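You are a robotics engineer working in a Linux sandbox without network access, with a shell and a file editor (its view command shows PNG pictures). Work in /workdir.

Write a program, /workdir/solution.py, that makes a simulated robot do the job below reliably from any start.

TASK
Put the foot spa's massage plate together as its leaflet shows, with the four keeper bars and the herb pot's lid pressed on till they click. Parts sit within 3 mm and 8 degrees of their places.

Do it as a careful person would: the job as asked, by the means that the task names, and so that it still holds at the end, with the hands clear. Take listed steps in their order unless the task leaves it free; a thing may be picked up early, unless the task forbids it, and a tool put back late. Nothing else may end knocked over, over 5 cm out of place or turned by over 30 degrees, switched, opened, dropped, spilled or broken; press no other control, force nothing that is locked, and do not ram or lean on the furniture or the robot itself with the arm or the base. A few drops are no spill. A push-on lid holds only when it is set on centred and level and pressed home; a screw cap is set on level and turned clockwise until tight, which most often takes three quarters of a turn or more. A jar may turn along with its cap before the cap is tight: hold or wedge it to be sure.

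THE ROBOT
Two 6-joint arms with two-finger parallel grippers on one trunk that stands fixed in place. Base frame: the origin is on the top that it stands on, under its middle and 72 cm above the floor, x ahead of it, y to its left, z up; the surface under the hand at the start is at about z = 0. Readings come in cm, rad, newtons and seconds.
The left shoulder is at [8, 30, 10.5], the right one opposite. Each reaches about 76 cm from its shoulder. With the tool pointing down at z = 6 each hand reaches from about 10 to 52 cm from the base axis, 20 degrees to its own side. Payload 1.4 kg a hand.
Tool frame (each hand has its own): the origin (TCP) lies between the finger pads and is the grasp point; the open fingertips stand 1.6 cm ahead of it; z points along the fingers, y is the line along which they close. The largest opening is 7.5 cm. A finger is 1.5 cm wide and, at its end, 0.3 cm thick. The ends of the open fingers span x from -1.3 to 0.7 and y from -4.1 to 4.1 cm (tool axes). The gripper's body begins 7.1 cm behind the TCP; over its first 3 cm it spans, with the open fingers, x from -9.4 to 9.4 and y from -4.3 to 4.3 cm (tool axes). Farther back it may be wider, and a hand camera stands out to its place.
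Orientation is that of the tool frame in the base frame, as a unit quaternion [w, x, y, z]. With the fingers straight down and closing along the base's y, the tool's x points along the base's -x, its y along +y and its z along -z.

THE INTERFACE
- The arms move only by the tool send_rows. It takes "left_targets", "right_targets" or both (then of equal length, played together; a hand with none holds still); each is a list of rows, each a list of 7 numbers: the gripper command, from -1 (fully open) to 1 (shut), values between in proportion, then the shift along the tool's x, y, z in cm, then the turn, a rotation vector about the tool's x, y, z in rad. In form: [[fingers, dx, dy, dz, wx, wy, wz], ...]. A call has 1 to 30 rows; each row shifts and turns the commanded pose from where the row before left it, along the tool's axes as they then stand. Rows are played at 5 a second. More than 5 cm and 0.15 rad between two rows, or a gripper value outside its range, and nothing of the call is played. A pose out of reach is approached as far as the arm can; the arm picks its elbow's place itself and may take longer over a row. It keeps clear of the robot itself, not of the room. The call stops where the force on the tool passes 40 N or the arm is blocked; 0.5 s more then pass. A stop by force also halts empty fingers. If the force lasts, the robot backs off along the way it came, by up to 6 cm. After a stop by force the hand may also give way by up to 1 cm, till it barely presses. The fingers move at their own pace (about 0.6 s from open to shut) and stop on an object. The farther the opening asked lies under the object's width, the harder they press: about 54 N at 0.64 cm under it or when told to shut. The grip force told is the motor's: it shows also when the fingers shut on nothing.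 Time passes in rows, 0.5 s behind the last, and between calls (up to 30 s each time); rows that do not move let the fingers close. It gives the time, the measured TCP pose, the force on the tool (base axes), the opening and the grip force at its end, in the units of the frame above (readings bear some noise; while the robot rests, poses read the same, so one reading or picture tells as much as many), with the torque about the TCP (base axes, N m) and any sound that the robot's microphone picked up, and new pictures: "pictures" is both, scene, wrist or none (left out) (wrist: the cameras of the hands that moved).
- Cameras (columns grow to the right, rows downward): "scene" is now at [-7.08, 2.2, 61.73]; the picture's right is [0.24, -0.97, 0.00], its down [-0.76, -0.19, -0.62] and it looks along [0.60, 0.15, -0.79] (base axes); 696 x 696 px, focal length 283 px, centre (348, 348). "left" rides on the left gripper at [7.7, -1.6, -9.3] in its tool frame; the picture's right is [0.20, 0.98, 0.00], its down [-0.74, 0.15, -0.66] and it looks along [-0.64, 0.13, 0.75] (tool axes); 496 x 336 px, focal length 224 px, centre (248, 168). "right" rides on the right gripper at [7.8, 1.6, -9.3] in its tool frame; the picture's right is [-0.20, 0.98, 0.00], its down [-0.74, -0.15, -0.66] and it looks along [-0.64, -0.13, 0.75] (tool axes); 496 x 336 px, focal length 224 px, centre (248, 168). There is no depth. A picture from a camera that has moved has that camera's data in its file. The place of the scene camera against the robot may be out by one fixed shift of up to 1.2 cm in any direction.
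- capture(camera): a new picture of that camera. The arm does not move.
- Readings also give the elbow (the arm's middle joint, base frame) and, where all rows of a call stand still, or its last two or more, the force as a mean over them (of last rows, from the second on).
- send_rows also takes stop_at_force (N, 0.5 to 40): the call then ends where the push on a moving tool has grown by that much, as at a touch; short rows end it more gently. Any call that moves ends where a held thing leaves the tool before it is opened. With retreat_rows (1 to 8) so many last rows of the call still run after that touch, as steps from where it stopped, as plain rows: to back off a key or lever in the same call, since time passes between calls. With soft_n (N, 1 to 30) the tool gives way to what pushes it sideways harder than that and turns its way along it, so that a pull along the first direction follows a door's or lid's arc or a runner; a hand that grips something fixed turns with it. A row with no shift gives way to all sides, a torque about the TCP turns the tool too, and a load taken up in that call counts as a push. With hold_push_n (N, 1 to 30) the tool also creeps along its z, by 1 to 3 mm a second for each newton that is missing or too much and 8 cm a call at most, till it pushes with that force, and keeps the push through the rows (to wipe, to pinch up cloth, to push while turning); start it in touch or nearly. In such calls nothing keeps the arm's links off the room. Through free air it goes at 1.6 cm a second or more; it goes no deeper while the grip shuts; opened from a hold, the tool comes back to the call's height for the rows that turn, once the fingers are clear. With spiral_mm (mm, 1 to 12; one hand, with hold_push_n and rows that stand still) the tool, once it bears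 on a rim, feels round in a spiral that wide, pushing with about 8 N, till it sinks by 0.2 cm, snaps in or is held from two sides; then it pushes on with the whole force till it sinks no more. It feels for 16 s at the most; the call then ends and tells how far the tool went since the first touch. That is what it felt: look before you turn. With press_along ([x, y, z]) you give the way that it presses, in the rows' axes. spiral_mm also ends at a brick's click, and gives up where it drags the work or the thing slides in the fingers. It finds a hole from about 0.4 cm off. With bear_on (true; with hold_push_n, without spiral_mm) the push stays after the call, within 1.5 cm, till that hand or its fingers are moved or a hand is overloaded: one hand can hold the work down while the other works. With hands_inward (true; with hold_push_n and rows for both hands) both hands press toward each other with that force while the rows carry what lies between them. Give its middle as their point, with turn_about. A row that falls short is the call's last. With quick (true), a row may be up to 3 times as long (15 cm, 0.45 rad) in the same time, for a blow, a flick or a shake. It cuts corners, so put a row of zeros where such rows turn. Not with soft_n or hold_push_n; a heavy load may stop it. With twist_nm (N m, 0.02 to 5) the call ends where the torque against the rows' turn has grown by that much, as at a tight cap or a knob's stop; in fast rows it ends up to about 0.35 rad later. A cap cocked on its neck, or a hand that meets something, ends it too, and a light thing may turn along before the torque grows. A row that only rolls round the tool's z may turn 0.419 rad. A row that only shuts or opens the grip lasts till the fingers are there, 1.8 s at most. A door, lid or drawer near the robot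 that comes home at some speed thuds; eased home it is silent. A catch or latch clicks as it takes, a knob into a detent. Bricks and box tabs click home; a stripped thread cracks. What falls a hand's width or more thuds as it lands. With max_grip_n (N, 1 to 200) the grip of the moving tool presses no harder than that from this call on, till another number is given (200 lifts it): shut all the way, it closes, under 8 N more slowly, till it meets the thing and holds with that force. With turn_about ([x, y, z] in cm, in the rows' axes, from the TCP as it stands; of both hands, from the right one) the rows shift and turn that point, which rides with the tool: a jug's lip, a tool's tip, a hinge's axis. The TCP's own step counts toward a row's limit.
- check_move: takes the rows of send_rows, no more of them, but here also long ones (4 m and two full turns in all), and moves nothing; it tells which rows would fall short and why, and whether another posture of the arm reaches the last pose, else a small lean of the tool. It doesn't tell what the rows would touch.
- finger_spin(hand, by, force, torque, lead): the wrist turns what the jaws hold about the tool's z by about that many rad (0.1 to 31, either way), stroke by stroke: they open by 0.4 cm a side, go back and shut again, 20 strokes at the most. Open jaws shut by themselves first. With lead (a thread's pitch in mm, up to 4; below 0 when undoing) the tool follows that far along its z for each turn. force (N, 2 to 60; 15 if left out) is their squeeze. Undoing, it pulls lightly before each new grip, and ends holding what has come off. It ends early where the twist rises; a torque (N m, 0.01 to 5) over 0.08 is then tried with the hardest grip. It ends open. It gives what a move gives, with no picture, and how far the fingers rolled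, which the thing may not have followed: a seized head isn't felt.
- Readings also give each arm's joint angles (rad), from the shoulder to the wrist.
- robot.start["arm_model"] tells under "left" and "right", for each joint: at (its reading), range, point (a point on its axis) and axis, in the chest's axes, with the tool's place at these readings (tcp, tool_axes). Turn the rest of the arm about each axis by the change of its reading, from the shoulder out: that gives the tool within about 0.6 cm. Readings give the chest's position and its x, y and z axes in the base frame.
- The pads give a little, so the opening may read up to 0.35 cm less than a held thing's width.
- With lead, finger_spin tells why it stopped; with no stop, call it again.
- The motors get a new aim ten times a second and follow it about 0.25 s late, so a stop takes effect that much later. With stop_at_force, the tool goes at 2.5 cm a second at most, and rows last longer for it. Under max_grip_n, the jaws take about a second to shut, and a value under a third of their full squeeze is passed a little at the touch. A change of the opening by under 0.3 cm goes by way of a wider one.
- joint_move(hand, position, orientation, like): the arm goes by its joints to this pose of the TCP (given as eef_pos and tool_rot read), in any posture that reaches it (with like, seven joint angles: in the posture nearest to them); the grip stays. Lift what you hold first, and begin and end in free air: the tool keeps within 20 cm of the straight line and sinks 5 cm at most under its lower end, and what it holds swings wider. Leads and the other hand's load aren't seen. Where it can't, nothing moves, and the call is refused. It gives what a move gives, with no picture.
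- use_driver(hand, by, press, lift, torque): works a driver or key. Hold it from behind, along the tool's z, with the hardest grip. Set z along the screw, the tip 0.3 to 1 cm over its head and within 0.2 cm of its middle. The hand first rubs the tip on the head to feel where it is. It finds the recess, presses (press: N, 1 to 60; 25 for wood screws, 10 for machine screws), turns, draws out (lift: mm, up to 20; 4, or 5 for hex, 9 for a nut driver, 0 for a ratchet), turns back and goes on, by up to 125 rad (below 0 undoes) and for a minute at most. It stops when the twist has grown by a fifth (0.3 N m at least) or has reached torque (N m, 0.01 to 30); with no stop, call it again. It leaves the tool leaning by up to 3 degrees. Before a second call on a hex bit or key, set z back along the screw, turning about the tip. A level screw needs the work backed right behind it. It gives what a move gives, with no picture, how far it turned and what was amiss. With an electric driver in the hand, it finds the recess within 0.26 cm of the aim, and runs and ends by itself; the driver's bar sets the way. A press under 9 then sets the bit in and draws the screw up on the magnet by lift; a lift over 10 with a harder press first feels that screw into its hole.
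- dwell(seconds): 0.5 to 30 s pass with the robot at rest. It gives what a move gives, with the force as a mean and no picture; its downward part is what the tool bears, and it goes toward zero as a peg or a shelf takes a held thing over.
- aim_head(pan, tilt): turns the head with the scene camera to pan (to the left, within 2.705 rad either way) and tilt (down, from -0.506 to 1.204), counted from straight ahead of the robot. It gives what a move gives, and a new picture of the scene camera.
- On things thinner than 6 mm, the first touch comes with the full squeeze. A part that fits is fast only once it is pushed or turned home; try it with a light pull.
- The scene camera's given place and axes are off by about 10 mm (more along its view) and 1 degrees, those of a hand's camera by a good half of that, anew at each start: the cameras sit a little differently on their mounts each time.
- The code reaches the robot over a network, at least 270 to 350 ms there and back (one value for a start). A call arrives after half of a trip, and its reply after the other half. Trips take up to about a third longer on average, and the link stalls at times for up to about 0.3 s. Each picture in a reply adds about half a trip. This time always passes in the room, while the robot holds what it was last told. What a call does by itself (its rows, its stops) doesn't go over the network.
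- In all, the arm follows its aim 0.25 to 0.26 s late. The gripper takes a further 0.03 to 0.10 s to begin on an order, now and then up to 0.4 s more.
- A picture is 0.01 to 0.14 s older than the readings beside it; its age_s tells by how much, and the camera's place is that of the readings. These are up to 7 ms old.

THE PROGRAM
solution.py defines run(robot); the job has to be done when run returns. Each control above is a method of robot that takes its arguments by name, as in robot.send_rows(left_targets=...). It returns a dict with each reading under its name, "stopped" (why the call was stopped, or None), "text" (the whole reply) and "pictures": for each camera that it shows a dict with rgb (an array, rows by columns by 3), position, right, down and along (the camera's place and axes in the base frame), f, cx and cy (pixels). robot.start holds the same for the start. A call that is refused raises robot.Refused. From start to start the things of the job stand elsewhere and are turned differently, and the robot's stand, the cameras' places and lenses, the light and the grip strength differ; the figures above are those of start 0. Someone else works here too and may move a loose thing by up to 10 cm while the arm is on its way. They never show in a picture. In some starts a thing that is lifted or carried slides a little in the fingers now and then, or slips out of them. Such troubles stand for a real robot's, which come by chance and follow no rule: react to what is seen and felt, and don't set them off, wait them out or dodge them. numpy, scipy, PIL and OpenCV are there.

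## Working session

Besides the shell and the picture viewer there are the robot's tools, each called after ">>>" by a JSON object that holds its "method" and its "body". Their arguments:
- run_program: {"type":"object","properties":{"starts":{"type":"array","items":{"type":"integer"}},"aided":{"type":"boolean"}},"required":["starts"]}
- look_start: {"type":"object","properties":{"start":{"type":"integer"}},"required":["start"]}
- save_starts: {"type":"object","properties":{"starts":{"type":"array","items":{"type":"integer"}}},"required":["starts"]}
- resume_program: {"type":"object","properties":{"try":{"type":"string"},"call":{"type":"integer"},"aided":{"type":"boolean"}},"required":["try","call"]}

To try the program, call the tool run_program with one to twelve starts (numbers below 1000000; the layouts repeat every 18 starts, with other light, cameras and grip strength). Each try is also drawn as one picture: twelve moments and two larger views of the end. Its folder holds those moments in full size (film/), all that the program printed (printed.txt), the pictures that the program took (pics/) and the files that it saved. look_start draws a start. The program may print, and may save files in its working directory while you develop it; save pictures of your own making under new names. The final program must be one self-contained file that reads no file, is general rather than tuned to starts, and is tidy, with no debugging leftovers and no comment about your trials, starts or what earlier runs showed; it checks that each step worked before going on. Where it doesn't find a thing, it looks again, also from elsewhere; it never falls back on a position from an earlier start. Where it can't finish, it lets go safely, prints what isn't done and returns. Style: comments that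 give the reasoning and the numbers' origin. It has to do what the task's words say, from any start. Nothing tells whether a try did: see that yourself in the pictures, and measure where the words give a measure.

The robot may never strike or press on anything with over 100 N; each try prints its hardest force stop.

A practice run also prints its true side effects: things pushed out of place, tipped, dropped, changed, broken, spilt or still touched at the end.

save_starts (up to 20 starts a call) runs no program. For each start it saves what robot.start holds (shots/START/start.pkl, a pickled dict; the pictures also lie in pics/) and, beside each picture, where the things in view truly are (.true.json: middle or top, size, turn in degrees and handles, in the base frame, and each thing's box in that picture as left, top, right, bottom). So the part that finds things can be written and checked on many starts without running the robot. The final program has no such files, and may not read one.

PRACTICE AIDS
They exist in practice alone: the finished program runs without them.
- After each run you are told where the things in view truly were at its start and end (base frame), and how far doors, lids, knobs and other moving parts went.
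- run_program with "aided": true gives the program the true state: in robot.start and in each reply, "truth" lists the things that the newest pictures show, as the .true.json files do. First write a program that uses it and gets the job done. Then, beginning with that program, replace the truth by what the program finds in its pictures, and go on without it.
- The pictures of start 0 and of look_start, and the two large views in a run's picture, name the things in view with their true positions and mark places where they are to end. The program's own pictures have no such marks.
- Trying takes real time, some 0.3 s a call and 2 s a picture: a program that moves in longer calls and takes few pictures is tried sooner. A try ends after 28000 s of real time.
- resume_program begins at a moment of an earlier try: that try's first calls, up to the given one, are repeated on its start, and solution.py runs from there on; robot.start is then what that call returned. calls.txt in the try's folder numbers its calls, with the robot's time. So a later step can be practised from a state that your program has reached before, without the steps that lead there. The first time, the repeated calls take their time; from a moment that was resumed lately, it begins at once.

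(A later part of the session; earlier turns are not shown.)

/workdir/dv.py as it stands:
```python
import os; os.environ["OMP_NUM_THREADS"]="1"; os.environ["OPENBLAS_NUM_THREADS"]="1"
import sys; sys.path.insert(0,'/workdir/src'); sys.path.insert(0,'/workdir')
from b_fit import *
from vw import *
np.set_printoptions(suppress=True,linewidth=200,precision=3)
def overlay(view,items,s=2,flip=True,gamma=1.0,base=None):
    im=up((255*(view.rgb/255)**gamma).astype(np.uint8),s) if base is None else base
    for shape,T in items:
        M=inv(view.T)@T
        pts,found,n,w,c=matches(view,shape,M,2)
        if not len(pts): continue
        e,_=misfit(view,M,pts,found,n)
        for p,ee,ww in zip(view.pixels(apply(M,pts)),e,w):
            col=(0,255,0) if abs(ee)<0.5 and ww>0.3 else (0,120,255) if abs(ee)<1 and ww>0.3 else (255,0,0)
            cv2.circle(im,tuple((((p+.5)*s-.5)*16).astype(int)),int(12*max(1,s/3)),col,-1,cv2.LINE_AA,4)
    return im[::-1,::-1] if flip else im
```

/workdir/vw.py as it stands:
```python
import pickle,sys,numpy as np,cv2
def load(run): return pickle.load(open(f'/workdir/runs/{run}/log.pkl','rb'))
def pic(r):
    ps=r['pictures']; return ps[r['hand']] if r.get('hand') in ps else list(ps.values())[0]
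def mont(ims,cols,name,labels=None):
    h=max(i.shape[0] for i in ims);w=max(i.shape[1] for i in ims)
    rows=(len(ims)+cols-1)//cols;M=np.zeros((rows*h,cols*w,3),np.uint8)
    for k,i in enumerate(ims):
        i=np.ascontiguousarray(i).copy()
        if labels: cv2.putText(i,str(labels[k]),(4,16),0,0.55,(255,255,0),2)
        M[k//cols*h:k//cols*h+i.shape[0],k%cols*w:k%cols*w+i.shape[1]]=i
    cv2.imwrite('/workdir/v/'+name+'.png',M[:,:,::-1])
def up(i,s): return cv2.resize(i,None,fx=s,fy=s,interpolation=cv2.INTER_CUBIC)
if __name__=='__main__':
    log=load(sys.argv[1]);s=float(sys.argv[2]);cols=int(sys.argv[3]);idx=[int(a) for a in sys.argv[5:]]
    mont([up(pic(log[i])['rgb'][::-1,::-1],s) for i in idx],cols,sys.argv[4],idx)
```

```bash
cd /workdir; cat em1.py; cat /tmp/list.py; python /tmp/list.py | cut -c1-330; ls runs shots/0 shots/0/pics
```

```text
from dv import *; from d_chain import *; from c_shapes import *; from kin import q2R
from scipy.optimize import least_squares
import time
run=sys.argv[1];log=load(run);st=pickle.load(open(f'runs/{run}/start.pkl','rb'));P=pose((40.3 if run.endswith('12') else 45.3,-4,.9));out={}
for h in ('left','right'):
    C=Chain(st,h);v=View(st['pictures'][h]);v.T=inv(pose(st[h+'_eef_pos'],q2R(st[h+'_tool_rot'])))@v.told
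    f=locate(v,hand_shape(7.5),np.eye(4),spread(.9,.6),[pose(v.T[:3,2]*d) for d in np.arange(-1.6,1.7,.4)],50,9);X=inv(f.T)@v.T
    print(h,'mount',f.share,f.count,twist_between(v.T,X)*[1,1,1,57.3,57.3,57.3])
    D=[];x=np.zeros(12)
    def model(x,q): return C.forward(q+x[:6])@nudged(np.eye(4),x[6:])
    for i,r in enumerate(log):
        if not r.get('pictures') or r['hand']!=h or r['tag'] not in('plate','roller'): continue
        q=C.inverse(pose(r[h+'_eef_pos'],q2R(r[h+'_tool_rot'])));v=View(pic(r),model(x,q)@X,[(hand_shape(7.5),inv(X),.25)])
        t=time.time()
        if len(D)<3: f=locate(v,PLATE,P,spread(3,8),[v.T@pose((0,0,dz),rot(EZ*a*DEG))@inv(v.T)@P for a in (-6,-3,0,3,6) for dz in (-1.5,0,1.5)],45,10)
        else: f=locate(v,PLATE,P,spread(2,4),[v.T@pose((0,0,dz))@inv(v.T)@P for dz in (-.7,0,.7)],20,3)
        f=refine(v,PLATE,f.T,P,spread(2,4),(3,2,2))
        T=P@inv(f.T)@v.T@inv(X);e=twist_between(v.T@inv(X),T)
        print(f'{f.share:.2f}/{f.count}/{norm(e[:3]):.1f}',end=' ')
        if f.share>.7 and f.count>100:
            D.append((i,q,T,f,r['tag']))
            x=least_squares(lambda x:np.r_[np.concatenate([twist_between(model(x,d[1]),d[2])/([.15]*3+[.4*DEG]*3) for d in D]),x/([.02]*6+[.5]*3+[.04]*3)],x,loss='soft_l1').x
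    print();print(x*([57.3]*6+[1]*3+[57.3]*3));out[h]=(X,D)
pickle.dump(out,open(f'runs/{run}/fix.pkl','wb'))
import json,pickle
for s in range(18):
    th={}
    seen=set()
    print('--- start',s, pickle.load(open(f'shots/{s}/start.pkl','rb'))['head pan, tilt'], json.load(open(f'shots/{s}/pics/000_scene.json')))
    for c in ['scene','left','right']:
        for t in json.load(open(f'shots/{s}/pics/000_{c}.true.json'))['things']:
            k=(t['name'],tuple(t['centre']))
            if k in seen: continue
            seen.add(k)
            print('  ',t['name'],t['centre'],t.get('size'),t.get('yaw'),t.get('tilt'),t.get('foot_top_z'), 'box' in t)
--- start 0 [0.241, 0.906] {'position': [-7.08, 2.2, 61.73], 'right': [0.2392, -0.971, 0.0], 'down': [-0.7642, -0.1883, -0.6169], 'along': [0.599, 0.1476, -0.7871], 'f': 283.4, 'cx': 348.0, 'cy': 348.0, 'age_s': 0.095}
   ribbed brown roller [51.4, 33.5, 2.6] [7.8, 3.0, 3.0] -90.0 11 [0.8, 4.4] True
   ribbed brown roller [39.4, -11.5, 2.6] [7.8, 3.0, 3.0] -90.0 11 [0.8, 4.4] True
   knobbed orange roller [51.4, -11.5, 2.6] [7.8, 3.0, 3.0] -90.0 11 [0.8, 4.4] True
   knobbed orange roller [39.4, 33.5, 2.6] [7.8, 3.0, 3.0] -90.0 11 [0.8, 4.4] True
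   fluted teal roller [45.4, 33.5, 2.6] [7.8, 3.0, 3.0] -90.0 11 [0.8, 4.4] True
   fluted teal roller [45.4, -11.5, 2.6] [7.8, 3.0, 3.0] -90.0 11 [0.8, 4.4] True
   pumice disc [66.7, 36.8, 1.7] [4.2, 4.0, 3.4] 164.0 0 [0.0, 3.4] True
   herb pot [30.5, -12.8, 2.3] [3.8, 3.8, 2.8] -177.0 0 [0.9, 3.7] True
   keeper bar [10.2, 6.8, 0.6] [1.2, 15.0, 1.1] -171.0 0 [0.0, 1.1] True
   keeper bar [23.9, 40.4, 1.3] [1.2, 15.0, 1.1] 78.0 24 [0.0, 2.6] True
   keeper bar [17.1, -13.1, 1.1] [1.2, 15.0, 1.1] -60.0 5 [0.0, 2.2] True
   keeper bar [16.0, 27.6, 0.6] [1.2, 15.0, 1.1] -29.0 0 [0.0, 1.1] True
   herb pot lid [25.3, 32.3, 1.7] [4.0, 4.0, 1.6] 133.0 0 [0.9, 2.5] True
   green t-shirt [33.9, -31.0, 2.6] None None None None True
   folded child's t-shirt [59.0, -34.0, 3.1] [18.9, 22.9, 2.1] -89.0 0 [2.1, 4.2] True
   massage plate [45.3, 11.0, 2.8] [26.0, 17.0, 3.7] -90.0 0 [0.9, 4.6] True
--- start 1 [-0.087, 0.949] {'position': [-7.19, -0.77, 61.33], 'right': [-0.0868, -0.9962, 0.0], 'down': [-0.81, 0.0705, -0.5821], 'along': [0.5799, -0.0505, -0.8131], 'f': 259.4, 'cx': 348.0, 'cy': 348.0, 'age_s': 0.034}
   ribbed brown roller [51.4, 13.5, 2.6] [7.8, 3.0, 3.0] -90.0 11 [0.8, 4.4] True
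   ribbed brown roller [39.4, -31.5, 2.6] [7.8, 3.0, 3.0] -90.0 11 [0.8, 4.4] True
   knobbed orange roller [51.4, -31.5, 2.6] [7.8, 3.0, 3.0] -90.0 11 [0.8, 4.4] True
   knobbed orange roller [39.4, 13.5, 2.6] [7.8, 3.0, 3.0] -90.0 11 [0.8, 4.4] True
   fluted teal roller [45.4, 13.5, 2.6] [7.8, 3.0, 3.0] -90.0 11 [0.8, 4.4] True
   fluted teal roller [45.4, -31.5, 2.6] [7.8, 3.0, 3.0] -90.0 11 [0.8, 4.4] True
   pumice disc [12.0, 16.1, 1.7] [4.2, 4.0, 3.4] -127.0 0 [0.0, 3.4] True
   herb pot [16.0, -13.4, 1.4] [3.8, 3.8, 2.8] 81.0 0 [0.0, 2.8] True
   keeper bar [32.6, -19.7, 1.5] [1.2, 15.0, 1.1] 7.0 0 [0.9, 2.0] True
   keeper bar [23.5, -8.7, 1.5] [1.2, 15.0, 1.1] 161.0 0 [0.9, 2.0] True
   keeper bar [14.9, -25.5, 0.6] [1.2, 15.0, 1.1] 11.0 0 [0.0, 1.1] True
   keeper bar [27.5, 8.2, 1.5] [1.2, 15.0, 1.1] -141.0 0 [0.9, 2.0] True
   herb pot lid [10.4, -0.7, 0.8] [4.0, 4.0, 1.6] -143.0 0 [0.0, 1.6] True
   yellow t-shirt [34.6, 35.4, 3.0] None None None None True
   massage plate [45.3, -9.0, 2.8] [26.0, 17.0, 3.7] -90.0 0 [0.9, 4.6] True
   massage work board [38.5, -9.0, 1.4] [58.0, 34.0, 2.8] -90.0 0 [0.0, 2.8] True
--- start 2 [-0.41, 1.059] {'position': [-8.75, -3.15, 60.42], 'right': [-0.3985, -0.9172, 0.0], 'down': [-0.7998, 0.3475, -0.4895], 'along': [0.4489, -0.195, -0.872], 'f': 283.8, 'cx': 348.0, 'cy': 348.0, 'age_s': 0.036}
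   ribbed brown roller [51.4, 8.5, 2.6] [7.8, 3.0, 3.0] -90.0 11 [0.8, 4.4] True
   ribbed brown roller [39.4, -36.5, 2.6] [7.8, 3.0, 3.0] -90.0 11 [0.8, 4.4] True
   knobbed orange roller [51.4, -36.5, 2.6] [7.8, 3.0, 3.0] -90.0 11 [0.8, 4.4] True
   knobbed orange roller [39.4, 8.5, 2.6] [7.8, 3.0, 3.0] -90.0 11 [0.8, 4.4] True
   fluted teal roller [45.4, 8.5, 2.6] [7.8, 3.0, 3.0] -90.0 11 [0.8, 4.4] True
   fluted teal roller [45.4, -36.5, 2.6] [7.8, 3.0, 3.0] -90.0 11 [0.8, 4.4] True
   pumice disc [19.7, -10.7, 2.2] [4.2, 4.0, 3.4] -98.0 15 [-0.1, 4.4] True
   herb pot [31.3, 2.0, 2.3] [3.8, 3.8, 2.8] 117.0 0 [0.9, 3.7] True
   keeper bar [31.7, -26.8, 1.5] [1.2, 15.0, 1.1] -13.0 0 [0.9, 2.0] True
   keeper bar [14.1, -7.7, 0.6] [1.2, 15.0, 1.1] -178.0 0 [0.0, 1.1] True
   keeper bar [25.5, 5.5, 1.5] [1.2, 15.0, 1.1] 2.0 0 [0.9, 2.0] True
   herb pot lid [15.8, -19.5, 0.8] [4.0, 4.0, 1.6] 70.0 0 [0.0, 1.6] True
   yellow t-shirt [34.6, 30.4, 3.0] None None None None True
   massage plate [45.3, -14.0, 2.8] [26.0, 17.0, 3.7] -90.0 0 [0.9, 4.6] True
   massage work board [38.5, -14.0, 1.4] [58.0, 34.0, 2.8] -90.0 0 [0.0, 2.8] True
   green t-shirt [33.9, -56.0, 2.6] None None None None True
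--- start 3 [-0.086, 0.963] {'position': [-7.3, -0.75, 61.21], 'right': [-0.0854, -0.9963, 0.0], 'down': [-0.8181, 0.0701, -0.5709], 'along': [0.5688, -0.0488, -0.8211], 'f': 260.4, 'cx': 348.0, 'cy': 348.0, 'age_s': 0.096}
   ribbed brown roller [51.4, 18.5, 2.6] [7.8, 3.0, 3.0] -90.0 11 [0.8, 4.4] True
   ribbed brown roller [39.4, -26.5, 2.6] [7.8, 3.0, 3.0] -90.0 11 [0.8, 4.4] True
   knobbed orange roller [51.4, -26.5, 2.6] [7.8, 3.0, 3.0] -90.0 11 [0.8, 4.4] True
   knobbed orange roller [39.4, 18.5, 2.6] [7.8, 3.0, 3.0] -90.0 11 [0.8, 4.4] True
   fluted teal roller [45.4, 18.5, 2.6] [7.8, 3.0, 3.0] -90.0 11 [0.8, 4.4] True
   fluted teal roller [45.4, -26.5, 2.6] [7.8, 3.0, 3.0] -90.0 11 [0.8, 4.4] True
   pumice disc [31.2, 10.9, 2.6] [4.2, 4.0, 3.4] 73.0 0 [0.9, 4.3] True
   herb pot [32.0, -23.0, 2.3] [3.8, 3.8, 2.8] 165.0 0 [0.9, 3.7] True
   keeper bar [23.4, -0.7, 1.5] [1.2, 15.0, 1.1] 55.0 0 [0.9, 2.0] True
   keeper bar [11.1, 5.2, 0.6] [1.2, 15.0, 1.1] -172.0 0 [0.0, 1.1] True
   keeper bar [16.2, -22.2, 1.1] [1.2, 15.0, 1.1] 93.0 4 [0.0, 2.2] True
   keeper bar [25.5, 15.5, 1.5] [1.2, 15.0, 1.1] 2.0 0 [0.9, 2.0] True
   herb pot lid [12.1, -10.4, 0.8] [4.0, 4.0, 1.6] -9.0 0 [0.0, 1.6] True
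   yellow t-shirt [34.6, 40.4, 3.0] None None None None True
   green t-shirt [33.9, -46.0, 2.6] None None None None True
   massage plate [45.3, -4.0, 2.8] [26.0, 17.0, 3.7] -90.0 0 [0.9, 4.6] True
--- start 4 [-0.387, 1.018] {'position': [-8.34, -3.13, 60.74], 'right': [-0.3779, -0.9258, 0.0], 'down': [-0.7881, 0.3217, -0.5249], 'along': [0.4859, -0.1984, -0.8512], 'f': 282.5, 'cx': 348.0, 'cy': 348.0, 'age_s': 0.035}
   ribbed brown roller [51.4, 8.5, 2.6] [7.8, 3.0, 3.0] -90.0 11 [0.8, 4.4] True
   ribbed brown roller [39.4, -36.5, 2.6] [7.8, 3.0, 3.0] -90.0 11 [0.8, 4.4] True
   knobbed orange roller [51.4, -36.5, 2.6] [7.8, 3.0, 3.0] -90.0 11 [0.8, 4.4] True
   knobbed orange roller [39.4, 8.5, 2.6] [7.8, 3.0, 3.0] -90.0 11 [0.8, 4.4] True
   fluted teal roller [45.4, 8.5, 2.6] [7.8, 3.0, 3.0] -90.0 11 [0.8, 4.4] True
   fluted teal roller [45.4, -36.5, 2.6] [7.8, 3.0, 3.0] -90.0 11 [0.8, 4.4] True
   pumice disc [24.0, 1.4, 2.6] [4.2, 4.0, 3.4] 50.0 0 [0.9, 4.3] True
   herb pot [20.0, -32.1, 1.9] [3.8, 3.8, 2.8] 159.0 18 [-0.2, 4.0] True
   keeper bar [39.3, -44.2, 0.6] [1.2, 15.0, 1.1] 90.0 0 [0.0, 1.1] True
   keeper bar [20.8, -6.7, 1.4] [1.2, 15.0, 1.1] 93.0 6 [0.0, 2.7] True
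   keeper bar [32.6, -33.5, 1.5] [1.2, 15.0, 1.1] 17.0 0 [0.9, 2.0] True
   keeper bar [17.4, -21.8, 1.1] [1.2, 15.0, 1.1] -82.0 4 [0.0, 2.3] True
   herb pot lid [14.2, -12.8, 0.8] [4.0, 4.0, 1.6] 139.0 0 [0.0, 1.6] True
   yellow t-shirt [34.6, 30.4, 3.0] None None None None True
   massage plate [45.3, -14.0, 2.8] [26.0, 17.0, 3.7] -90.0 0 [0.9, 4.6] True
   massage work board [38.5, -14.0, 1.4] [58.0, 34.0, 2.8] -90.0 0 [0.0, 2.8] True
--- start 5 [-0.099, 0.988] {'position': [-7.51, -0.85, 61.0], 'right': [-0.0998, -0.995, 0.0], 'down': [-0.8306, 0.0833, -0.5506], 'along': [0.5479, -0.0549, -0.8347], 'f': 286.7, 'cx': 348.0, 'cy': 348.0, 'age_s': 0.034}
   ribbed brown roller [46.4, 18.5, 2.6] [7.8, 3.0, 3.0] -90.0 11 [0.8, 4.4] True
   ribbed brown roller [34.4, -26.5, 2.6] [7.8, 3.0, 3.0] -90.0 11 [0.8, 4.4] True
   knobbed orange roller [46.4, -26.5, 2.6] [7.8, 3.0, 3.0] -90.0 11 [0.8, 4.4] True
   knobbed orange roller [34.4, 18.5, 2.6] [7.8, 3.0, 3.0] -90.0 11 [0.8, 4.4] True
   fluted teal roller [40.4, 18.5, 2.6] [7.8, 3.0, 3.0] -90.0 11 [0.8, 4.4] True
   fluted teal roller [40.4, -26.5, 2.6] [7.8, 3.0, 3.0] -90.0 11 [0.8, 4.4] True
   pumice disc [41.2, 26.5, 2.2] [4.2, 4.0, 3.4] -90.0 17 [0.0, 4.4] True
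   herb pot [10.5, -0.1, 1.4] [3.8, 3.8, 2.8] -167.0 0 [0.0, 2.8] True
   keeper bar [11.7, -11.1, 0.6] [1.2, 15.0, 1.1] -157.0 0 [0.0, 1.1] True
   keeper bar [26.5, 15.5, 1.5] [1.2, 15.0, 1.1] -2.0 0 [0.9, 2.0] True
   keeper bar [20.5, -23.5, 1.5] [1.2, 15.0, 1.1] -3.0 0 [0.9, 2.0] True
   keeper bar [21.2, 6.9, 1.5] [1.2, 15.0, 1.1] 178.0 0 [0.9, 2.0] True
   herb pot lid [13.2, 15.1, 0.8] [4.0, 4.0, 1.6] 28.0 0 [0.0, 1.6] True
   yellow t-shirt [29.6, 40.4, 3.0] None None None None True
   green t-shirt [28.9, -46.0, 2.6] None None None None True
   folded child's t-shirt [54.0, -49.0, 3.1] [18.9, 22.9, 2.1] -89.0 0 [2.1, 4.2] True
--- start 6 [-0.188, 1.082] {'position': [-8.44, -1.44, 60.23], 'right': [-0.1876, -0.9822, 0.0], 'down': [-0.8675, 0.1657, -0.4689], 'along': [0.4606, -0.088, -0.8832], 'f': 265.7, 'cx': 348.0, 'cy': 348.0, 'age_s': 0.036}
   ribbed brown roller [51.4, 13.5, 2.6] [7.8, 3.0, 3.0] -90.0 11 [0.8, 4.4] True
   ribbed brown roller [39.4, -31.5, 2.6] [7.8, 3.0, 3.0] -90.0 11 [0.8, 4.4] True
   knobbed orange roller [51.4, -31.5, 2.6] [7.8, 3.0, 3.0] -90.0 11 [0.8, 4.4] True
   knobbed orange roller [39.4, 13.5, 2.6] [7.8, 3.0, 3.0] -90.0 11 [0.8, 4.4] True
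   fluted teal roller [45.4, 13.5, 2.6] [7.8, 3.0, 3.0] -90.0 11 [0.8, 4.4] True
   fluted teal roller [45.4, -31.5, 2.6] [7.8, 3.0, 3.0] -90.0 11 [0.8, 4.4] True
   pumice disc [19.8, -11.5, 2.2] [4.2, 4.0, 3.4] 31.0 16 [-0.2, 4.6] True
   herb pot [30.2, -2.4, 2.3] [3.8, 3.8, 2.8] -38.0 0 [0.9, 3.7] True
   keeper bar [32.8, -32.2, 1.5] [1.2, 15.0, 1.1] -17.0 0 [0.9, 2.0] True
   keeper bar [53.3, 26.4, 0.6] [1.2, 15.0, 1.1] -109.0 0 [0.0, 1.1] True
   keeper bar [20.7, -28.8, 1.2] [1.2, 15.0, 1.1] 167.0 19 [0.0, 2.4] True
   keeper bar [29.5, 14.8, 1.5] [1.2, 15.0, 1.1] -152.0 0 [0.9, 2.0] True
   herb pot lid [14.6, 0.4, 0.8] [4.0, 4.0, 1.6] 106.0 0 [0.0, 1.6] True
   yellow t-shirt [34.6, 35.4, 3.0] None None None None True
   massage plate [45.3, -9.0, 2.8] [26.0, 17.0, 3.7] -90.0 0 [0.9, 4.6] True
   massage work board [38.5, -9.0, 1.4] [58.0, 34.0, 2.8] -90.0 0 [0.0, 2.8] True
--- start 7 [-0.347, 1.0] {'position': [-8.06, -2.87, 60.9], 'right': [-0.3401, -0.9404, 0.0], 'down': [-0.791, 0.2861, -0.5408], 'along': [0.5085, -0.1839, -0.8412], 'f': 281.4, 'cx': 348.0, 'cy': 348.0, 'age_s': 0.048}
   ribbed brown roller [51.4, 3.5, 2.6] [7.8, 3.0, 3.0] -90.0 11 [0.8, 4.4] True
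   ribbed brown roller [39.4, -41.5, 2.6] [7.8, 3.0, 3.0] -90.0 11 [0.8, 4.4] True
   knobbed orange roller [51.4, -41.5, 2.6] [7.8, 3.0, 3.0] -90.0 11 [0.8, 4.4] True
   knobbed orange roller [39.4, 3.5, 2.6] [7.8, 3.0, 3.0] -90.0 11 [0.8, 4.4] True
   fluted teal roller [45.4, 3.5, 2.6] [7.8, 3.0, 3.0] -90.0 11 [0.8, 4.4] True
   fluted teal roller [45.4, -41.5, 2.6] [7.8, 3.0, 3.0] -90.0 11 [0.8, 4.4] True
   pumice disc [23.5, -29.3, 2.6] [4.2, 4.0, 3.4] 127.0 0 [0.9, 4.3] True
   herb pot [31.2, -20.0, 2.3] [3.8, 3.8, 2.8] 113.0 0 [0.9, 3.7] True
   keeper bar [17.6, -13.4, 1.1] [1.2, 15.0, 1.1] 84.0 5 [0.0, 2.3] True
   keeper bar [28.0, 2.5, 1.5] [1.2, 15.0, 1.1] 139.0 0 [0.9, 2.0] True
   keeper bar [13.4, -0.9, 0.6] [1.2, 15.0, 1.1] -156.0 0 [0.0, 1.1] True
   herb pot lid [14.9, -20.9, 0.8] [4.0, 4.0, 1.6] -127.0 0 [0.0, 1.6] True
   yellow t-shirt [34.6, 25.4, 3.0] None None None None True
   massage plate [45.3, -19.0, 2.8] [26.0, 17.0, 3.7] -90.0 0 [0.9, 4.6] True
   massage work board [38.5, -19.0, 1.4] [58.0, 34.0, 2.8] -90.0 0 [0.0, 2.8] True
   massage leaflet [67.0, -19.0, 13.3] [42.0, 19.3, 26.5] -90.0 0 [0.0, 26.5] True
--- start 8 [-0.007, 1.098] {'position': [-8.44, -0.05, 60.11], 'right': [-0.0066, -1.0, 0.0], 'down': [-0.8905, 0.0059, -0.455], 'along': [0.455, -0.003, -0.8905], 'f': 259.5, 'cx': 348.0, 'cy': 348.0, 'age_s': 0.03}
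   ribbed brown roller [51.4, 23.5, 2.6] [7.8, 3.0, 3.0] -90.0 11 [0.8, 4.4] True
   ribbed brown roller [39.4, -21.5, 2.6] [7.8, 3.0, 3.0] -90.0 11 [0.8, 4.4] True
   knobbed orange roller [51.4, -21.5, 2.6] [7.8, 3.0, 3.0] -90.0 11 [0.8, 4.4] True
   knobbed orange roller [39.4, 23.5, 2.6] [7.8, 3.0, 3.0] -90.0 11 [0.8, 4.4] True
   fluted teal roller [45.4, 23.5, 2.6] [7.8, 3.0, 3.0] -90.0 11 [0.8, 4.4] True
   fluted teal roller [45.4, -21.5, 2.6] [7.8, 3.0, 3.0] -90.0 11 [0.8, 4.4] True
   pumice disc [31.0, 17.8, 2.6] [4.2, 4.0, 3.4] -118.0 0 [0.9, 4.3] True
   herb pot [24.8, -4.2, 2.3] [3.8, 3.8, 2.8] -35.0 0 [0.9, 3.7] True
   keeper bar [31.5, -18.5, 1.5] [1.2, 15.0, 1.1] 3.0 0 [0.9, 2.0] True
   keeper bar [19.9, 18.2, 0.6] [1.2, 15.0, 1.1] -2.0 0 [0.0, 1.1] True
   keeper bar [23.4, -16.7, 1.5] [1.2, 15.0, 1.1] 176.0 0 [0.9, 2.0] True
   keeper bar [25.5, 20.5, 1.5] [1.2, 15.0, 1.1] 2.0 0 [0.9, 2.0] True
   herb pot lid [20.8, 2.8, 1.4] [4.0, 4.0, 1.6] 12.0 33 [-0.5, 3.3] True
   green t-shirt [33.9, -41.0, 2.6] None None None None True
   yellow t-shirt [34.6, 45.4, 3.0] None None None None True
   folded child's t-shirt [59.0, -44.0, 3.1] [18.9, 22.9, 2.1] -89.0 0 [2.1, 4.2] True
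--- start 9 [-0.258, 0.955] {'position': [-7.5, -2.25, 61.29], 'right': [-0.2559, -0.9667, 0.0], 'down': [-0.7894, 0.209, -0.5772], 'along': [0.558, -0.1477, -0.8166], 'f': 331.2, 'cx': 348.0, 'cy': 348.0, 'age_s': 0.027}
   ribbed brown roller [51.4, 13.5, 2.6] [7.8, 3.0, 3.0] -90.0 11 [0.8, 4.4] True
   ribbed brown roller [39.4, -31.5, 2.6] [7.8, 3.0, 3.0] -90.0 11 [0.8, 4.4] True
   knobbed orange roller [51.4, -31.5, 2.6] [7.8, 3.0, 3.0] -90.0 11 [0.8, 4.4] True
   knobbed orange roller [39.4, 13.5, 2.6] [7.8, 3.0, 3.0] -90.0 11 [0.8, 4.4] True
   fluted teal roller [45.4, 13.5, 2.6] [7.8, 3.0, 3.0] -90.0 11 [0.8, 4.4] True
   fluted teal roller [45.4, -31.5, 2.6] [7.8, 3.0, 3.0] -90.0 11 [0.8, 4.4] True
   pumice disc [14.7, -19.5, 1.7] [4.2, 4.0, 3.4] 174.0 0 [0.0, 3.4] True
   herb pot [20.0, -26.8, 1.9] [3.8, 3.8, 2.8] -3.0 18 [-0.1, 3.8] True
   keeper bar [29.1, -31.6, 1.5] [1.2, 15.0, 1.1] 178.0 0 [0.9, 2.0] True
   keeper bar [15.0, 2.1, 0.6] [1.2, 15.0, 1.1] -43.0 0 [0.0, 1.1] True
   keeper bar [24.3, -32.6, 1.5] [1.2, 15.0, 1.1] 2.0 0 [0.9, 2.0] True
   keeper bar [25.9, 3.6, 1.5] [1.2, 15.0, 1.1] -163.0 0 [0.9, 2.0] True
   herb pot lid [16.8, -12.6, 0.8] [4.0, 4.0, 1.6] 35.0 0 [0.0, 1.6] True
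   yellow t-shirt [34.6, 35.4, 3.0] None None None None True
   massage plate [45.3, -9.0, 2.8] [26.0, 17.0, 3.7] -90.0 0 [0.9, 4.6] True
   massage work board [38.5, -9.0, 1.4] [58.0, 34.0, 2.8] -90.0 0 [0.0, 2.8] True
--- start 10 [0.009, 1.033] {'position': [-7.86, 0.07, 60.62], 'right': [0.009, -1.0, 0.0], 'down': [-0.8587, -0.0077, -0.5124], 'along': [0.5124, 0.0046, -0.8587], 'f': 300.3, 'cx': 348.0, 'cy': 348.0, 'age_s': 0.018}
   ribbed brown roller [51.4, 23.5, 2.6] [7.8, 3.0, 3.0] -90.0 11 [0.8, 4.4] True
   ribbed brown roller [39.4, -21.5, 2.6] [7.8, 3.0, 3.0] -90.0 11 [0.8, 4.4] True
   knobbed orange roller [51.4, -21.5, 2.6] [7.8, 3.0, 3.0] -90.0 11 [0.8, 4.4] True
   knobbed orange roller [39.4, 23.5, 2.6] [7.8, 3.0, 3.0] -90.0 11 [0.8, 4.4] True
   fluted teal roller [45.4, 23.5, 2.6] [7.8, 3.0, 3.0] -90.0 11 [0.8, 4.4] True
   fluted teal roller [45.4, -21.5, 2.6] [7.8, 3.0, 3.0] -90.0 11 [0.8, 4.4] True
   pumice disc [20.2, 16.3, 2.3] [4.2, 4.0, 3.4] -25.0 19 [-0.2, 4.8] True
   herb pot [32.8, -2.5, 2.3] [3.8, 3.8, 2.8] -175.0 0 [0.9, 3.7] True
   keeper bar [18.1, -5.7, 1.2] [1.2, 15.0, 1.1] 102.0 5 [0.0, 2.3] True
   keeper bar [19.5, 4.8, 1.2] [1.2, 15.0, 1.1] -60.0 6 [0.0, 2.5] True
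   keeper bar [20.1, -13.4, 1.3] [1.2, 15.0, 1.1] 59.0 6 [0.0, 2.6] True
   keeper bar [28.5, 23.5, 1.5] [1.2, 15.0, 1.1] 169.0 0 [0.9, 2.0] True
   herb pot lid [14.4, -23.2, 0.8] [4.0, 4.0, 1.6] 90.0 0 [0.0, 1.6] True
   green t-shirt [33.9, -41.0, 2.6] None None None None True
   yellow t-shirt [34.6, 45.4, 3.0] None None None None True
   folded child's t-shirt [59.0, -44.0, 3.1] [18.9, 22.9, 2.1] -89.0 0 [2.1, 4.2] True
--- start 11 [-0.202, 1.002] {'position': [-7.76, -1.69, 60.88], 'right': [-0.2017, -0.9795, 0.0], 'down': [-0.8254, 0.17, -0.5384], 'along': [0.5273, -0.1086, -0.8427], 'f': 348.1, 'cx': 348.0, 'cy': 348.0, 'age_s': 0.051}
   ribbed brown roller [51.4, 13.5, 2.6] [7.8, 3.0, 3.0] -90.0 11 [0.8, 4.4] True
   ribbed brown roller [39.4, -31.5, 2.6] [7.8, 3.0, 3.0] -90.0 11 [0.8, 4.4] True
   knobbed orange roller [51.4, -31.5, 2.6] [7.8, 3.0, 3.0] -90.0 11 [0.8, 4.4] True
   knobbed orange roller [39.4, 13.5, 2.6] [7.8, 3.0, 3.0] -90.0 11 [0.8, 4.4] True
   fluted teal roller [45.4, 13.5, 2.6] [7.8, 3.0, 3.0] -90.0 11 [0.8, 4.4] True
   fluted teal roller [45.4, -31.5, 2.6] [7.8, 3.0, 3.0] -90.0 11 [0.8, 4.4] True
   pumice disc [24.8, 19.0, 2.6] [4.2, 4.0, 3.4] 104.0 0 [0.9, 4.3] True
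   herb pot [17.5, 13.0, 1.4] [3.8, 3.8, 2.8] 50.0 0 [0.0, 2.8] True
   keeper bar [26.0, -34.4, 1.5] [1.2, 15.0, 1.1] -40.0 0 [0.9, 2.0] True
   keeper bar [22.8, -7.9, 1.5] [1.2, 15.0, 1.1] 76.0 0 [0.9, 2.0] True
   keeper bar [20.7, -21.4, 1.4] [1.2, 15.0, 1.1] 128.0 7 [0.0, 2.7] True
   keeper bar [19.8, 1.1, 1.3] [1.2, 15.0, 1.1] -95.0 6 [0.0, 2.6] True
   herb pot lid [24.1, 10.5, 1.7] [4.0, 4.0, 1.6] 58.0 0 [0.9, 2.5] True
   yellow t-shirt [34.6, 35.4, 3.0] None None None None True
   massage plate [45.3, -9.0, 2.8] [26.0, 17.0, 3.7] -90.0 0 [0.9, 4.6] True
   massage work board [38.5, -9.0, 1.4] [58.0, 34.0, 2.8] -90.0 0 [0.0, 2.8] True
--- start 12 [-0.031, 1.056] {'position': [-8.06, -0.25, 60.44], 'right': [-0.031, -0.9995, 0.0], 'down': [-0.8701, 0.0269, -0.4922], 'along': [0.4919, -0.0152, -0.8705], 'f': 316.3, 'cx': 348.0, 'cy': 348.0, 'age_s': 0.028}
   ribbed brown roller [46.4, 18.5, 2.6] [7.8, 3.0, 3.0] -90.0 11 [0.8, 4.4] True
   ribbed brown roller [34.4, -26.5, 2.6] [7.8, 3.0, 3.0] -90.0 11 [0.8, 4.4] True
   knobbed orange roller [46.4, -26.5, 2.6] [7.8, 3.0, 3.0] -90.0 11 [0.8, 4.4] True
   knobbed orange roller [34.4, 18.5, 2.6] [7.8, 3.0, 3.0] -90.0 11 [0.8, 4.4] True
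   fluted teal roller [40.4, 18.5, 2.6] [7.8, 3.0, 3.0] -90.0 11 [0.8, 4.4] True
   fluted teal roller [40.4, -26.5, 2.6] [7.8, 3.0, 3.0] -90.0 11 [0.8, 4.4] True
   pumice disc [45.4, 26.7, 2.2] [4.2, 4.0, 3.4] 156.0 16 [-0.2, 4.5] True
   herb pot [19.2, 4.2, 2.3] [3.8, 3.8, 2.8] -87.0 0 [0.9, 3.7] True
   keeper bar [11.4, -8.3, 0.6] [1.2, 15.0, 1.1] -152.0 0 [0.0, 1.1] True
   keeper bar [26.5, 15.5, 1.5] [1.2, 15.0, 1.1] -2.0 0 [0.9, 2.0] True
   keeper bar [40.0, -34.0, 1.1] [1.2, 15.0, 1.1] -80.0 20 [0.0, 2.2] True
   keeper bar [10.6, 15.6, 0.6] [1.2, 15.0, 1.1] -164.0 0 [0.0, 1.1] True
   herb pot lid [28.8, -24.0, 1.7] [4.0, 4.0, 1.6] -161.0 0 [0.9, 2.5] True
   yellow t-shirt [29.6, 40.4, 3.0] None None None None True
   green t-shirt [28.9, -46.0, 2.6] None None None None True
   folded child's t-shirt [54.0, -49.0, 3.1] [18.9, 22.9, 2.1] -89.0 0 [2.1, 4.2] True
--- start 13 [-0.332, 0.927] {'position': [-7.47, -2.94, 61.54], 'right': [-0.3255, -0.9455, 0.0], 'down': [-0.7563, 0.2604, -0.6002], 'along': [0.5675, -0.1954, -0.7999], 'f': 332.8, 'cx': 348.0, 'cy': 348.0, 'age_s': 0.032}
   ribbed brown roller [51.4, 3.5, 2.6] [7.8, 3.0, 3.0] -90.0 11 [0.8, 4.4] True
   ribbed brown roller [39.4, -41.5, 2.6] [7.8, 3.0, 3.0] -90.0 11 [0.8, 4.4] True
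   knobbed orange roller [51.4, -41.5, 2.6] [7.8, 3.0, 3.0] -90.0 11 [0.8, 4.4] True
   knobbed orange roller [39.4, 3.5, 2.6] [7.8, 3.0, 3.0] -90.0 11 [0.8, 4.4] True
   fluted teal roller [45.4, 3.5, 2.6] [7.8, 3.0, 3.0] -90.0 11 [0.8, 4.4] True
   fluted teal roller [45.4, -41.5, 2.6] [7.8, 3.0, 3.0] -90.0 11 [0.8, 4.4] True
   pumice disc [20.6, -12.7, 2.4] [4.2, 4.0, 3.4] -81.0 23 [-0.1, 4.9] True
   herb pot [16.9, -21.1, 1.4] [3.8, 3.8, 2.8] 115.0 0 [0.0, 2.8] True
   keeper bar [21.2, -34.2, 1.4] [1.2, 15.0, 1.1] -111.0 7 [0.0, 2.8] True
   keeper bar [18.4, 2.3, 1.1] [1.2, 15.0, 1.1] 37.0 6 [0.0, 2.2] True
   keeper bar [35.0, -42.5, 1.5] [1.2, 15.0, 1.1] 177.0 0 [0.9, 2.0] True
   keeper bar [22.9, -27.1, 1.5] [1.2, 15.0, 1.1] 82.0 0 [0.9, 2.0] True
   herb pot lid [27.4, 10.7, 1.4] [4.0, 4.0, 1.6] 96.0 33 [-0.5, 3.3] True
   yellow t-shirt [34.6, 25.4, 3.0] None None None None True
   massage plate [45.3, -19.0, 2.8] [26.0, 17.0, 3.7] -90.0 0 [0.9, 4.6] True
   massage work board [38.5, -19.0, 1.4] [58.0, 34.0, 2.8] -90.0 0 [0.0, 2.8] True
--- start 14 [0.037, 1.045] {'position': [-7.96, 0.3, 60.53], 'right': [0.0371, -0.9993, 0.0], 'down': [-0.8642, -0.0321, -0.5022], 'along': [0.5018, 0.0186, -0.8648], 'f': 323.2, 'cx': 348.0, 'cy': 348.0, 'age_s': 0.018}
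   ribbed brown roller [51.4, 23.5, 2.6] [7.8, 3.0, 3.0] -90.0 11 [0.8, 4.4] True
   ribbed brown roller [39.4, -21.5, 2.6] [7.8, 3.0, 3.0] -90.0 11 [0.8, 4.4] True
   knobbed orange roller [51.4, -21.5, 2.6] [7.8, 3.0, 3.0] -90.0 11 [0.8, 4.4] True
   knobbed orange roller [39.4, 23.5, 2.6] [7.8, 3.0, 3.0] -90.0 11 [0.8, 4.4] True
   fluted teal roller [45.4, 23.5, 2.6] [7.8, 3.0, 3.0] -90.0 11 [0.8, 4.4] True
   fluted teal roller [45.4, -21.5, 2.6] [7.8, 3.0, 3.0] -90.0 11 [0.8, 4.4] True
   pumice disc [16.0, -13.5, 1.7] [4.2, 4.0, 3.4] -106.0 0 [0.0, 3.4] True
   herb pot [25.0, -6.7, 2.3] [3.8, 3.8, 2.8] -79.0 0 [0.9, 3.7] True
   keeper bar [31.5, -18.5, 1.5] [1.2, 15.0, 1.1] 3.0 0 [0.9, 2.0] True
   keeper bar [27.6, 22.3, 1.5] [1.2, 15.0, 1.1] 171.0 0 [0.9, 2.0] True
   keeper bar [25.5, -18.5, 1.5] [1.2, 15.0, 1.1] -3.0 0 [0.9, 2.0] True
   keeper bar [18.4, 21.1, 0.6] [1.2, 15.0, 1.1] -168.0 90 [0.0, 1.2] True
   herb pot lid [8.2, -8.8, 0.8] [4.0, 4.0, 1.6] 108.0 0 [0.0, 1.6] True
   green t-shirt [33.9, -41.0, 2.6] None None None None True
   yellow t-shirt [34.6, 45.4, 3.0] None None None None True
   folded child's t-shirt [59.0, -44.0, 3.1] [18.9, 22.9, 2.1] -89.0 0 [2.1, 4.2] True
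--- start 15 [-0.229, 1.035] {'position': [-8.08, -1.85, 60.61], 'right': [-0.2264, -0.974, 0.0], 'down': [-0.8372, 0.1946, -0.5111], 'along': [0.4978, -0.1157, -0.8595], 'f': 301.1, 'cx': 348.0, 'cy': 348.0, 'age_s': 0.108}
   ribbed brown roller [51.4, 13.5, 2.6] [7.8, 3.0, 3.0] -90.0 11 [0.8, 4.4] True
   ribbed brown roller [39.4, -31.5, 2.6] [7.8, 3.0, 3.0] -90.0 11 [0.8, 4.4] True
   knobbed orange roller [51.4, -31.5, 2.6] [7.8, 3.0, 3.0] -90.0 11 [0.8, 4.4] True
   knobbed orange roller [39.4, 13.5, 2.6] [7.8, 3.0, 3.0] -90.0 11 [0.8, 4.4] True
   fluted teal roller [45.4, 13.5, 2.6] [7.8, 3.0, 3.0] -90.0 11 [0.8, 4.4] True
   fluted teal roller [45.4, -31.5, 2.6] [7.8, 3.0, 3.0] -90.0 11 [0.8, 4.4] True
   pumice disc [30.1, 5.4, 2.6] [4.2, 4.0, 3.4] 12.0 0 [0.9, 4.3] True
   herb pot [28.1, -19.7, 2.3] [3.8, 3.8, 2.8] -157.0 0 [0.9, 3.7] True
   keeper bar [29.9, -30.9, 1.5] [1.2, 15.0, 1.1] 134.0 0 [0.9, 2.0] True
   keeper bar [18.8, -13.1, 1.2] [1.2, 15.0, 1.1] 92.0 5 [0.0, 2.4] True
   keeper bar [14.2, -28.6, 0.6] [1.2, 15.0, 1.1] 6.0 0 [0.0, 1.1] True
   keeper bar [13.1, -3.0, 0.6] [1.2, 15.0, 1.1] 163.0 0 [0.0, 1.1] True
   herb pot lid [24.7, 11.6, 1.7] [4.0, 4.0, 1.6] 103.0 0 [0.9, 2.5] True
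   yellow t-shirt [34.6, 35.4, 3.0] None None None None True
   massage plate [45.3, -9.0, 2.8] [26.0, 17.0, 3.7] -90.0 0 [0.9, 4.6] True
   massage work board [38.5, -9.0, 1.4] [58.0, 34.0, 2.8] -90.0 0 [0.0, 2.8] True
--- start 16 [-0.398, 0.84] {'position': [-7.08, -3.75, 62.35], 'right': [-0.3875, -0.9219, 0.0], 'down': [-0.6865, 0.2886, -0.6674], 'along': [0.6152, -0.2586, -0.7447], 'f': 279.8, 'cx': 348.0, 'cy': 348.0, 'age_s': 0.023}
   ribbed brown roller [51.4, 3.5, 2.6] [7.8, 3.0, 3.0] -90.0 11 [0.8, 4.4] True
   ribbed brown roller [39.4, -41.5, 2.6] [7.8, 3.0, 3.0] -90.0 11 [0.8, 4.4] True
   knobbed orange roller [51.4, -41.5, 2.6] [7.8, 3.0, 3.0] -90.0 11 [0.8, 4.4] True
   knobbed orange roller [39.4, 3.5, 2.6] [7.8, 3.0, 3.0] -90.0 11 [0.8, 4.4] True
   fluted teal roller [45.4, 3.5, 2.6] [7.8, 3.0, 3.0] -90.0 11 [0.8, 4.4] True
   fluted teal roller [45.4, -41.5, 2.6] [7.8, 3.0, 3.0] -90.0 11 [0.8, 4.4] True
   pumice disc [22.7, -14.0, 2.6] [4.2, 4.0, 3.4] -1.0 0 [0.9, 4.3] True
   herb pot [16.8, -20.6, 1.4] [3.8, 3.8, 2.8] 147.0 0 [0.0, 2.8] True
   keeper bar [13.7, -43.4, 0.6] [1.2, 15.0, 1.1] 143.0 0 [0.0, 1.1] True
   keeper bar [31.5, 0.5, 1.5] [1.2, 15.0, 1.1] -2.0 0 [0.9, 2.0] True
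   keeper bar [27.9, -42.6, 1.5] [1.2, 15.0, 1.1] 169.0 0 [0.9, 2.0] True
   keeper bar [21.4, 0.4, 1.4] [1.2, 15.0, 1.1] -30.0 12 [0.0, 2.9] True
   herb pot lid [30.1, -24.1, 1.7] [4.0, 4.0, 1.6] -117.0 0 [0.9, 2.5] True
   yellow t-shirt [34.6, 25.4, 3.0] None None None None True
   massage plate [45.3, -19.0, 2.8] [26.0, 17.0, 3.7] -90.0 0 [0.9, 4.6] True
   massage work board [38.5, -19.0, 1.4] [58.0, 34.0, 2.8] -90.0 0 [0.0, 2.8] True
--- start 17 [-0.112, 1.031] {'position': [-7.89, -0.91, 60.64], 'right': [-0.1118, -0.9937, 0.0], 'down': [-0.8523, 0.0959, -0.5142], 'along': [0.511, -0.0575, -0.8576], 'f': 343.9, 'cx': 348.0, 'cy': 348.0, 'age_s': 0.032}
   ribbed brown roller [51.4, 23.5, 2.6] [7.8, 3.0, 3.0] -90.0 11 [0.8, 4.4] True
   ribbed brown roller [39.4, -21.5, 2.6] [7.8, 3.0, 3.0] -90.0 11 [0.8, 4.4] True
   knobbed orange roller [51.4, -21.5, 2.6] [7.8, 3.0, 3.0] -90.0 11 [0.8, 4.4] True
   knobbed orange roller [39.4, 23.5, 2.6] [7.8, 3.0, 3.0] -90.0 11 [0.8, 4.4] True
   fluted teal roller [45.4, 23.5, 2.6] [7.8, 3.0, 3.0] -90.0 11 [0.8, 4.4] True
   fluted teal roller [45.4, -21.5, 2.6] [7.8, 3.0, 3.0] -90.0 11 [0.8, 4.4] True
   pumice disc [23.1, 1.5, 2.6] [4.2, 4.0, 3.4] 27.0 0 [0.9, 4.3] True
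   herb pot [32.7, 1.1, 2.3] [3.8, 3.8, 2.8] -56.0 0 [0.9, 3.7] True
   keeper bar [18.4, -18.8, 1.1] [1.2, 15.0, 1.1] 145.0 7 [0.0, 2.2] True
   keeper bar [31.5, 20.5, 1.5] [1.2, 15.0, 1.1] -2.0 0 [0.9, 2.0] True
   keeper bar [16.6, -5.5, 1.1] [1.2, 15.0, 1.1] -102.0 4 [0.0, 2.2] True
   keeper bar [10.7, 7.7, 0.6] [1.2, 15.0, 1.1] -169.0 0 [0.0, 1.1] True
   herb pot lid [32.4, -17.4, 1.7] [4.0, 4.0, 1.6] -121.0 0 [0.9, 2.5] True
   green t-shirt [33.9, -41.0, 2.6] None None None None True
   yellow t-shirt [34.6, 45.4, 3.0] None None None None True
   folded child's t-shirt [59.0, -44.0, 3.1] [18.9, 22.9, 2.1] -89.0 0 [2.1, 4.2] True
runs:
002_start1
003_start0
004_start0
005_start3
006_start3
007_start12
007_start3
007_start7
008_start111
008_start129
008_start147
008_start165
008_start21
008_start3
008_start39
008_start57
008_start75
008_start93
009_start12
009_start21
009_start3
009_start39

shots/0:
pics
start.pkl

shots/0/pics:
000_left.json
000_left.png
000_left.true.json
000_right.json
000_right.png
000_right.true.json
000_scene.json
000_scene.png
000_scene.true.json
```

```bash
cd /workdir; python -c "
from vw import *
ims=[pic(load(r)[2])['rgb'] for r in ('009_start3','009_start12')]
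mont([up(i[80:600],1.4) for i in ims],2,'a')
"
```

```text
(no output)
```

View /workdir/v/a.png

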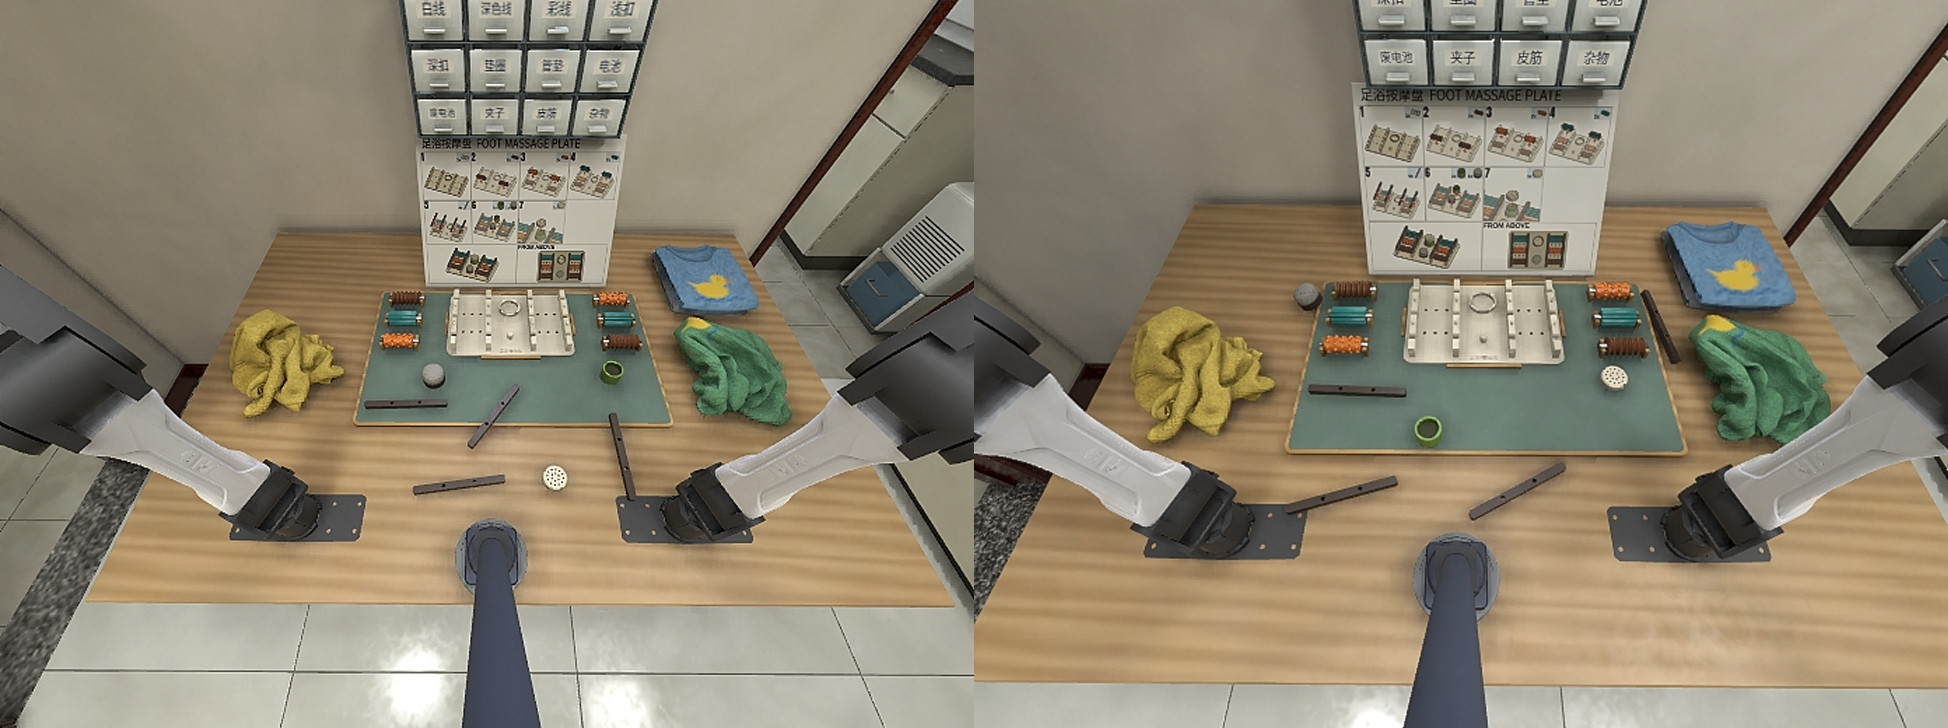

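```bash
cd /workdir; python -c "
from vw import *
log=load('009_start21');l5=load('005_start3')
print([(i,r['tag']) for i,r in enumerate(log) if r.get('pictures') and r['tag'] in('pre','grip','held','roller')][:24])
idx=[31,32,35,36,38,40]
idx=[i for i,r in enumerate(log) if r.get('pictures') and r['tag'] in('pre','grip','held','roller')]
idx=[idx[k] for k in (2,3,4,6,10,13,17,20)]
ims=[pic(log[i])['rgb'][::-1,::-1] for i in idx]+[pic(l5[i])['rgb'][::-1,::-1] for i in (13,25,26,40)]
mont(ims,4,'a',idx+[13,25,26,40])
"
```

```text
[(31, 'roller'), (32, 'roller'), (33, 'roller'), (36, 'pre'), (37, 'grip'), (39, 'held'), (41, 'held'), (49, 'roller'), (50, 'roller'), (51, 'roller'), (54, 'pre'), (55, 'grip'), (57, 'held'), (59, 'held'), (67, 'roller'), (68, 'roller'), (69, 'roller'), (72, 'pre'), (73, 'grip'), (75, 'held'), (77, 'held'), (115, 'roller'), (116, 'roller'), (117, 'roller')]
```

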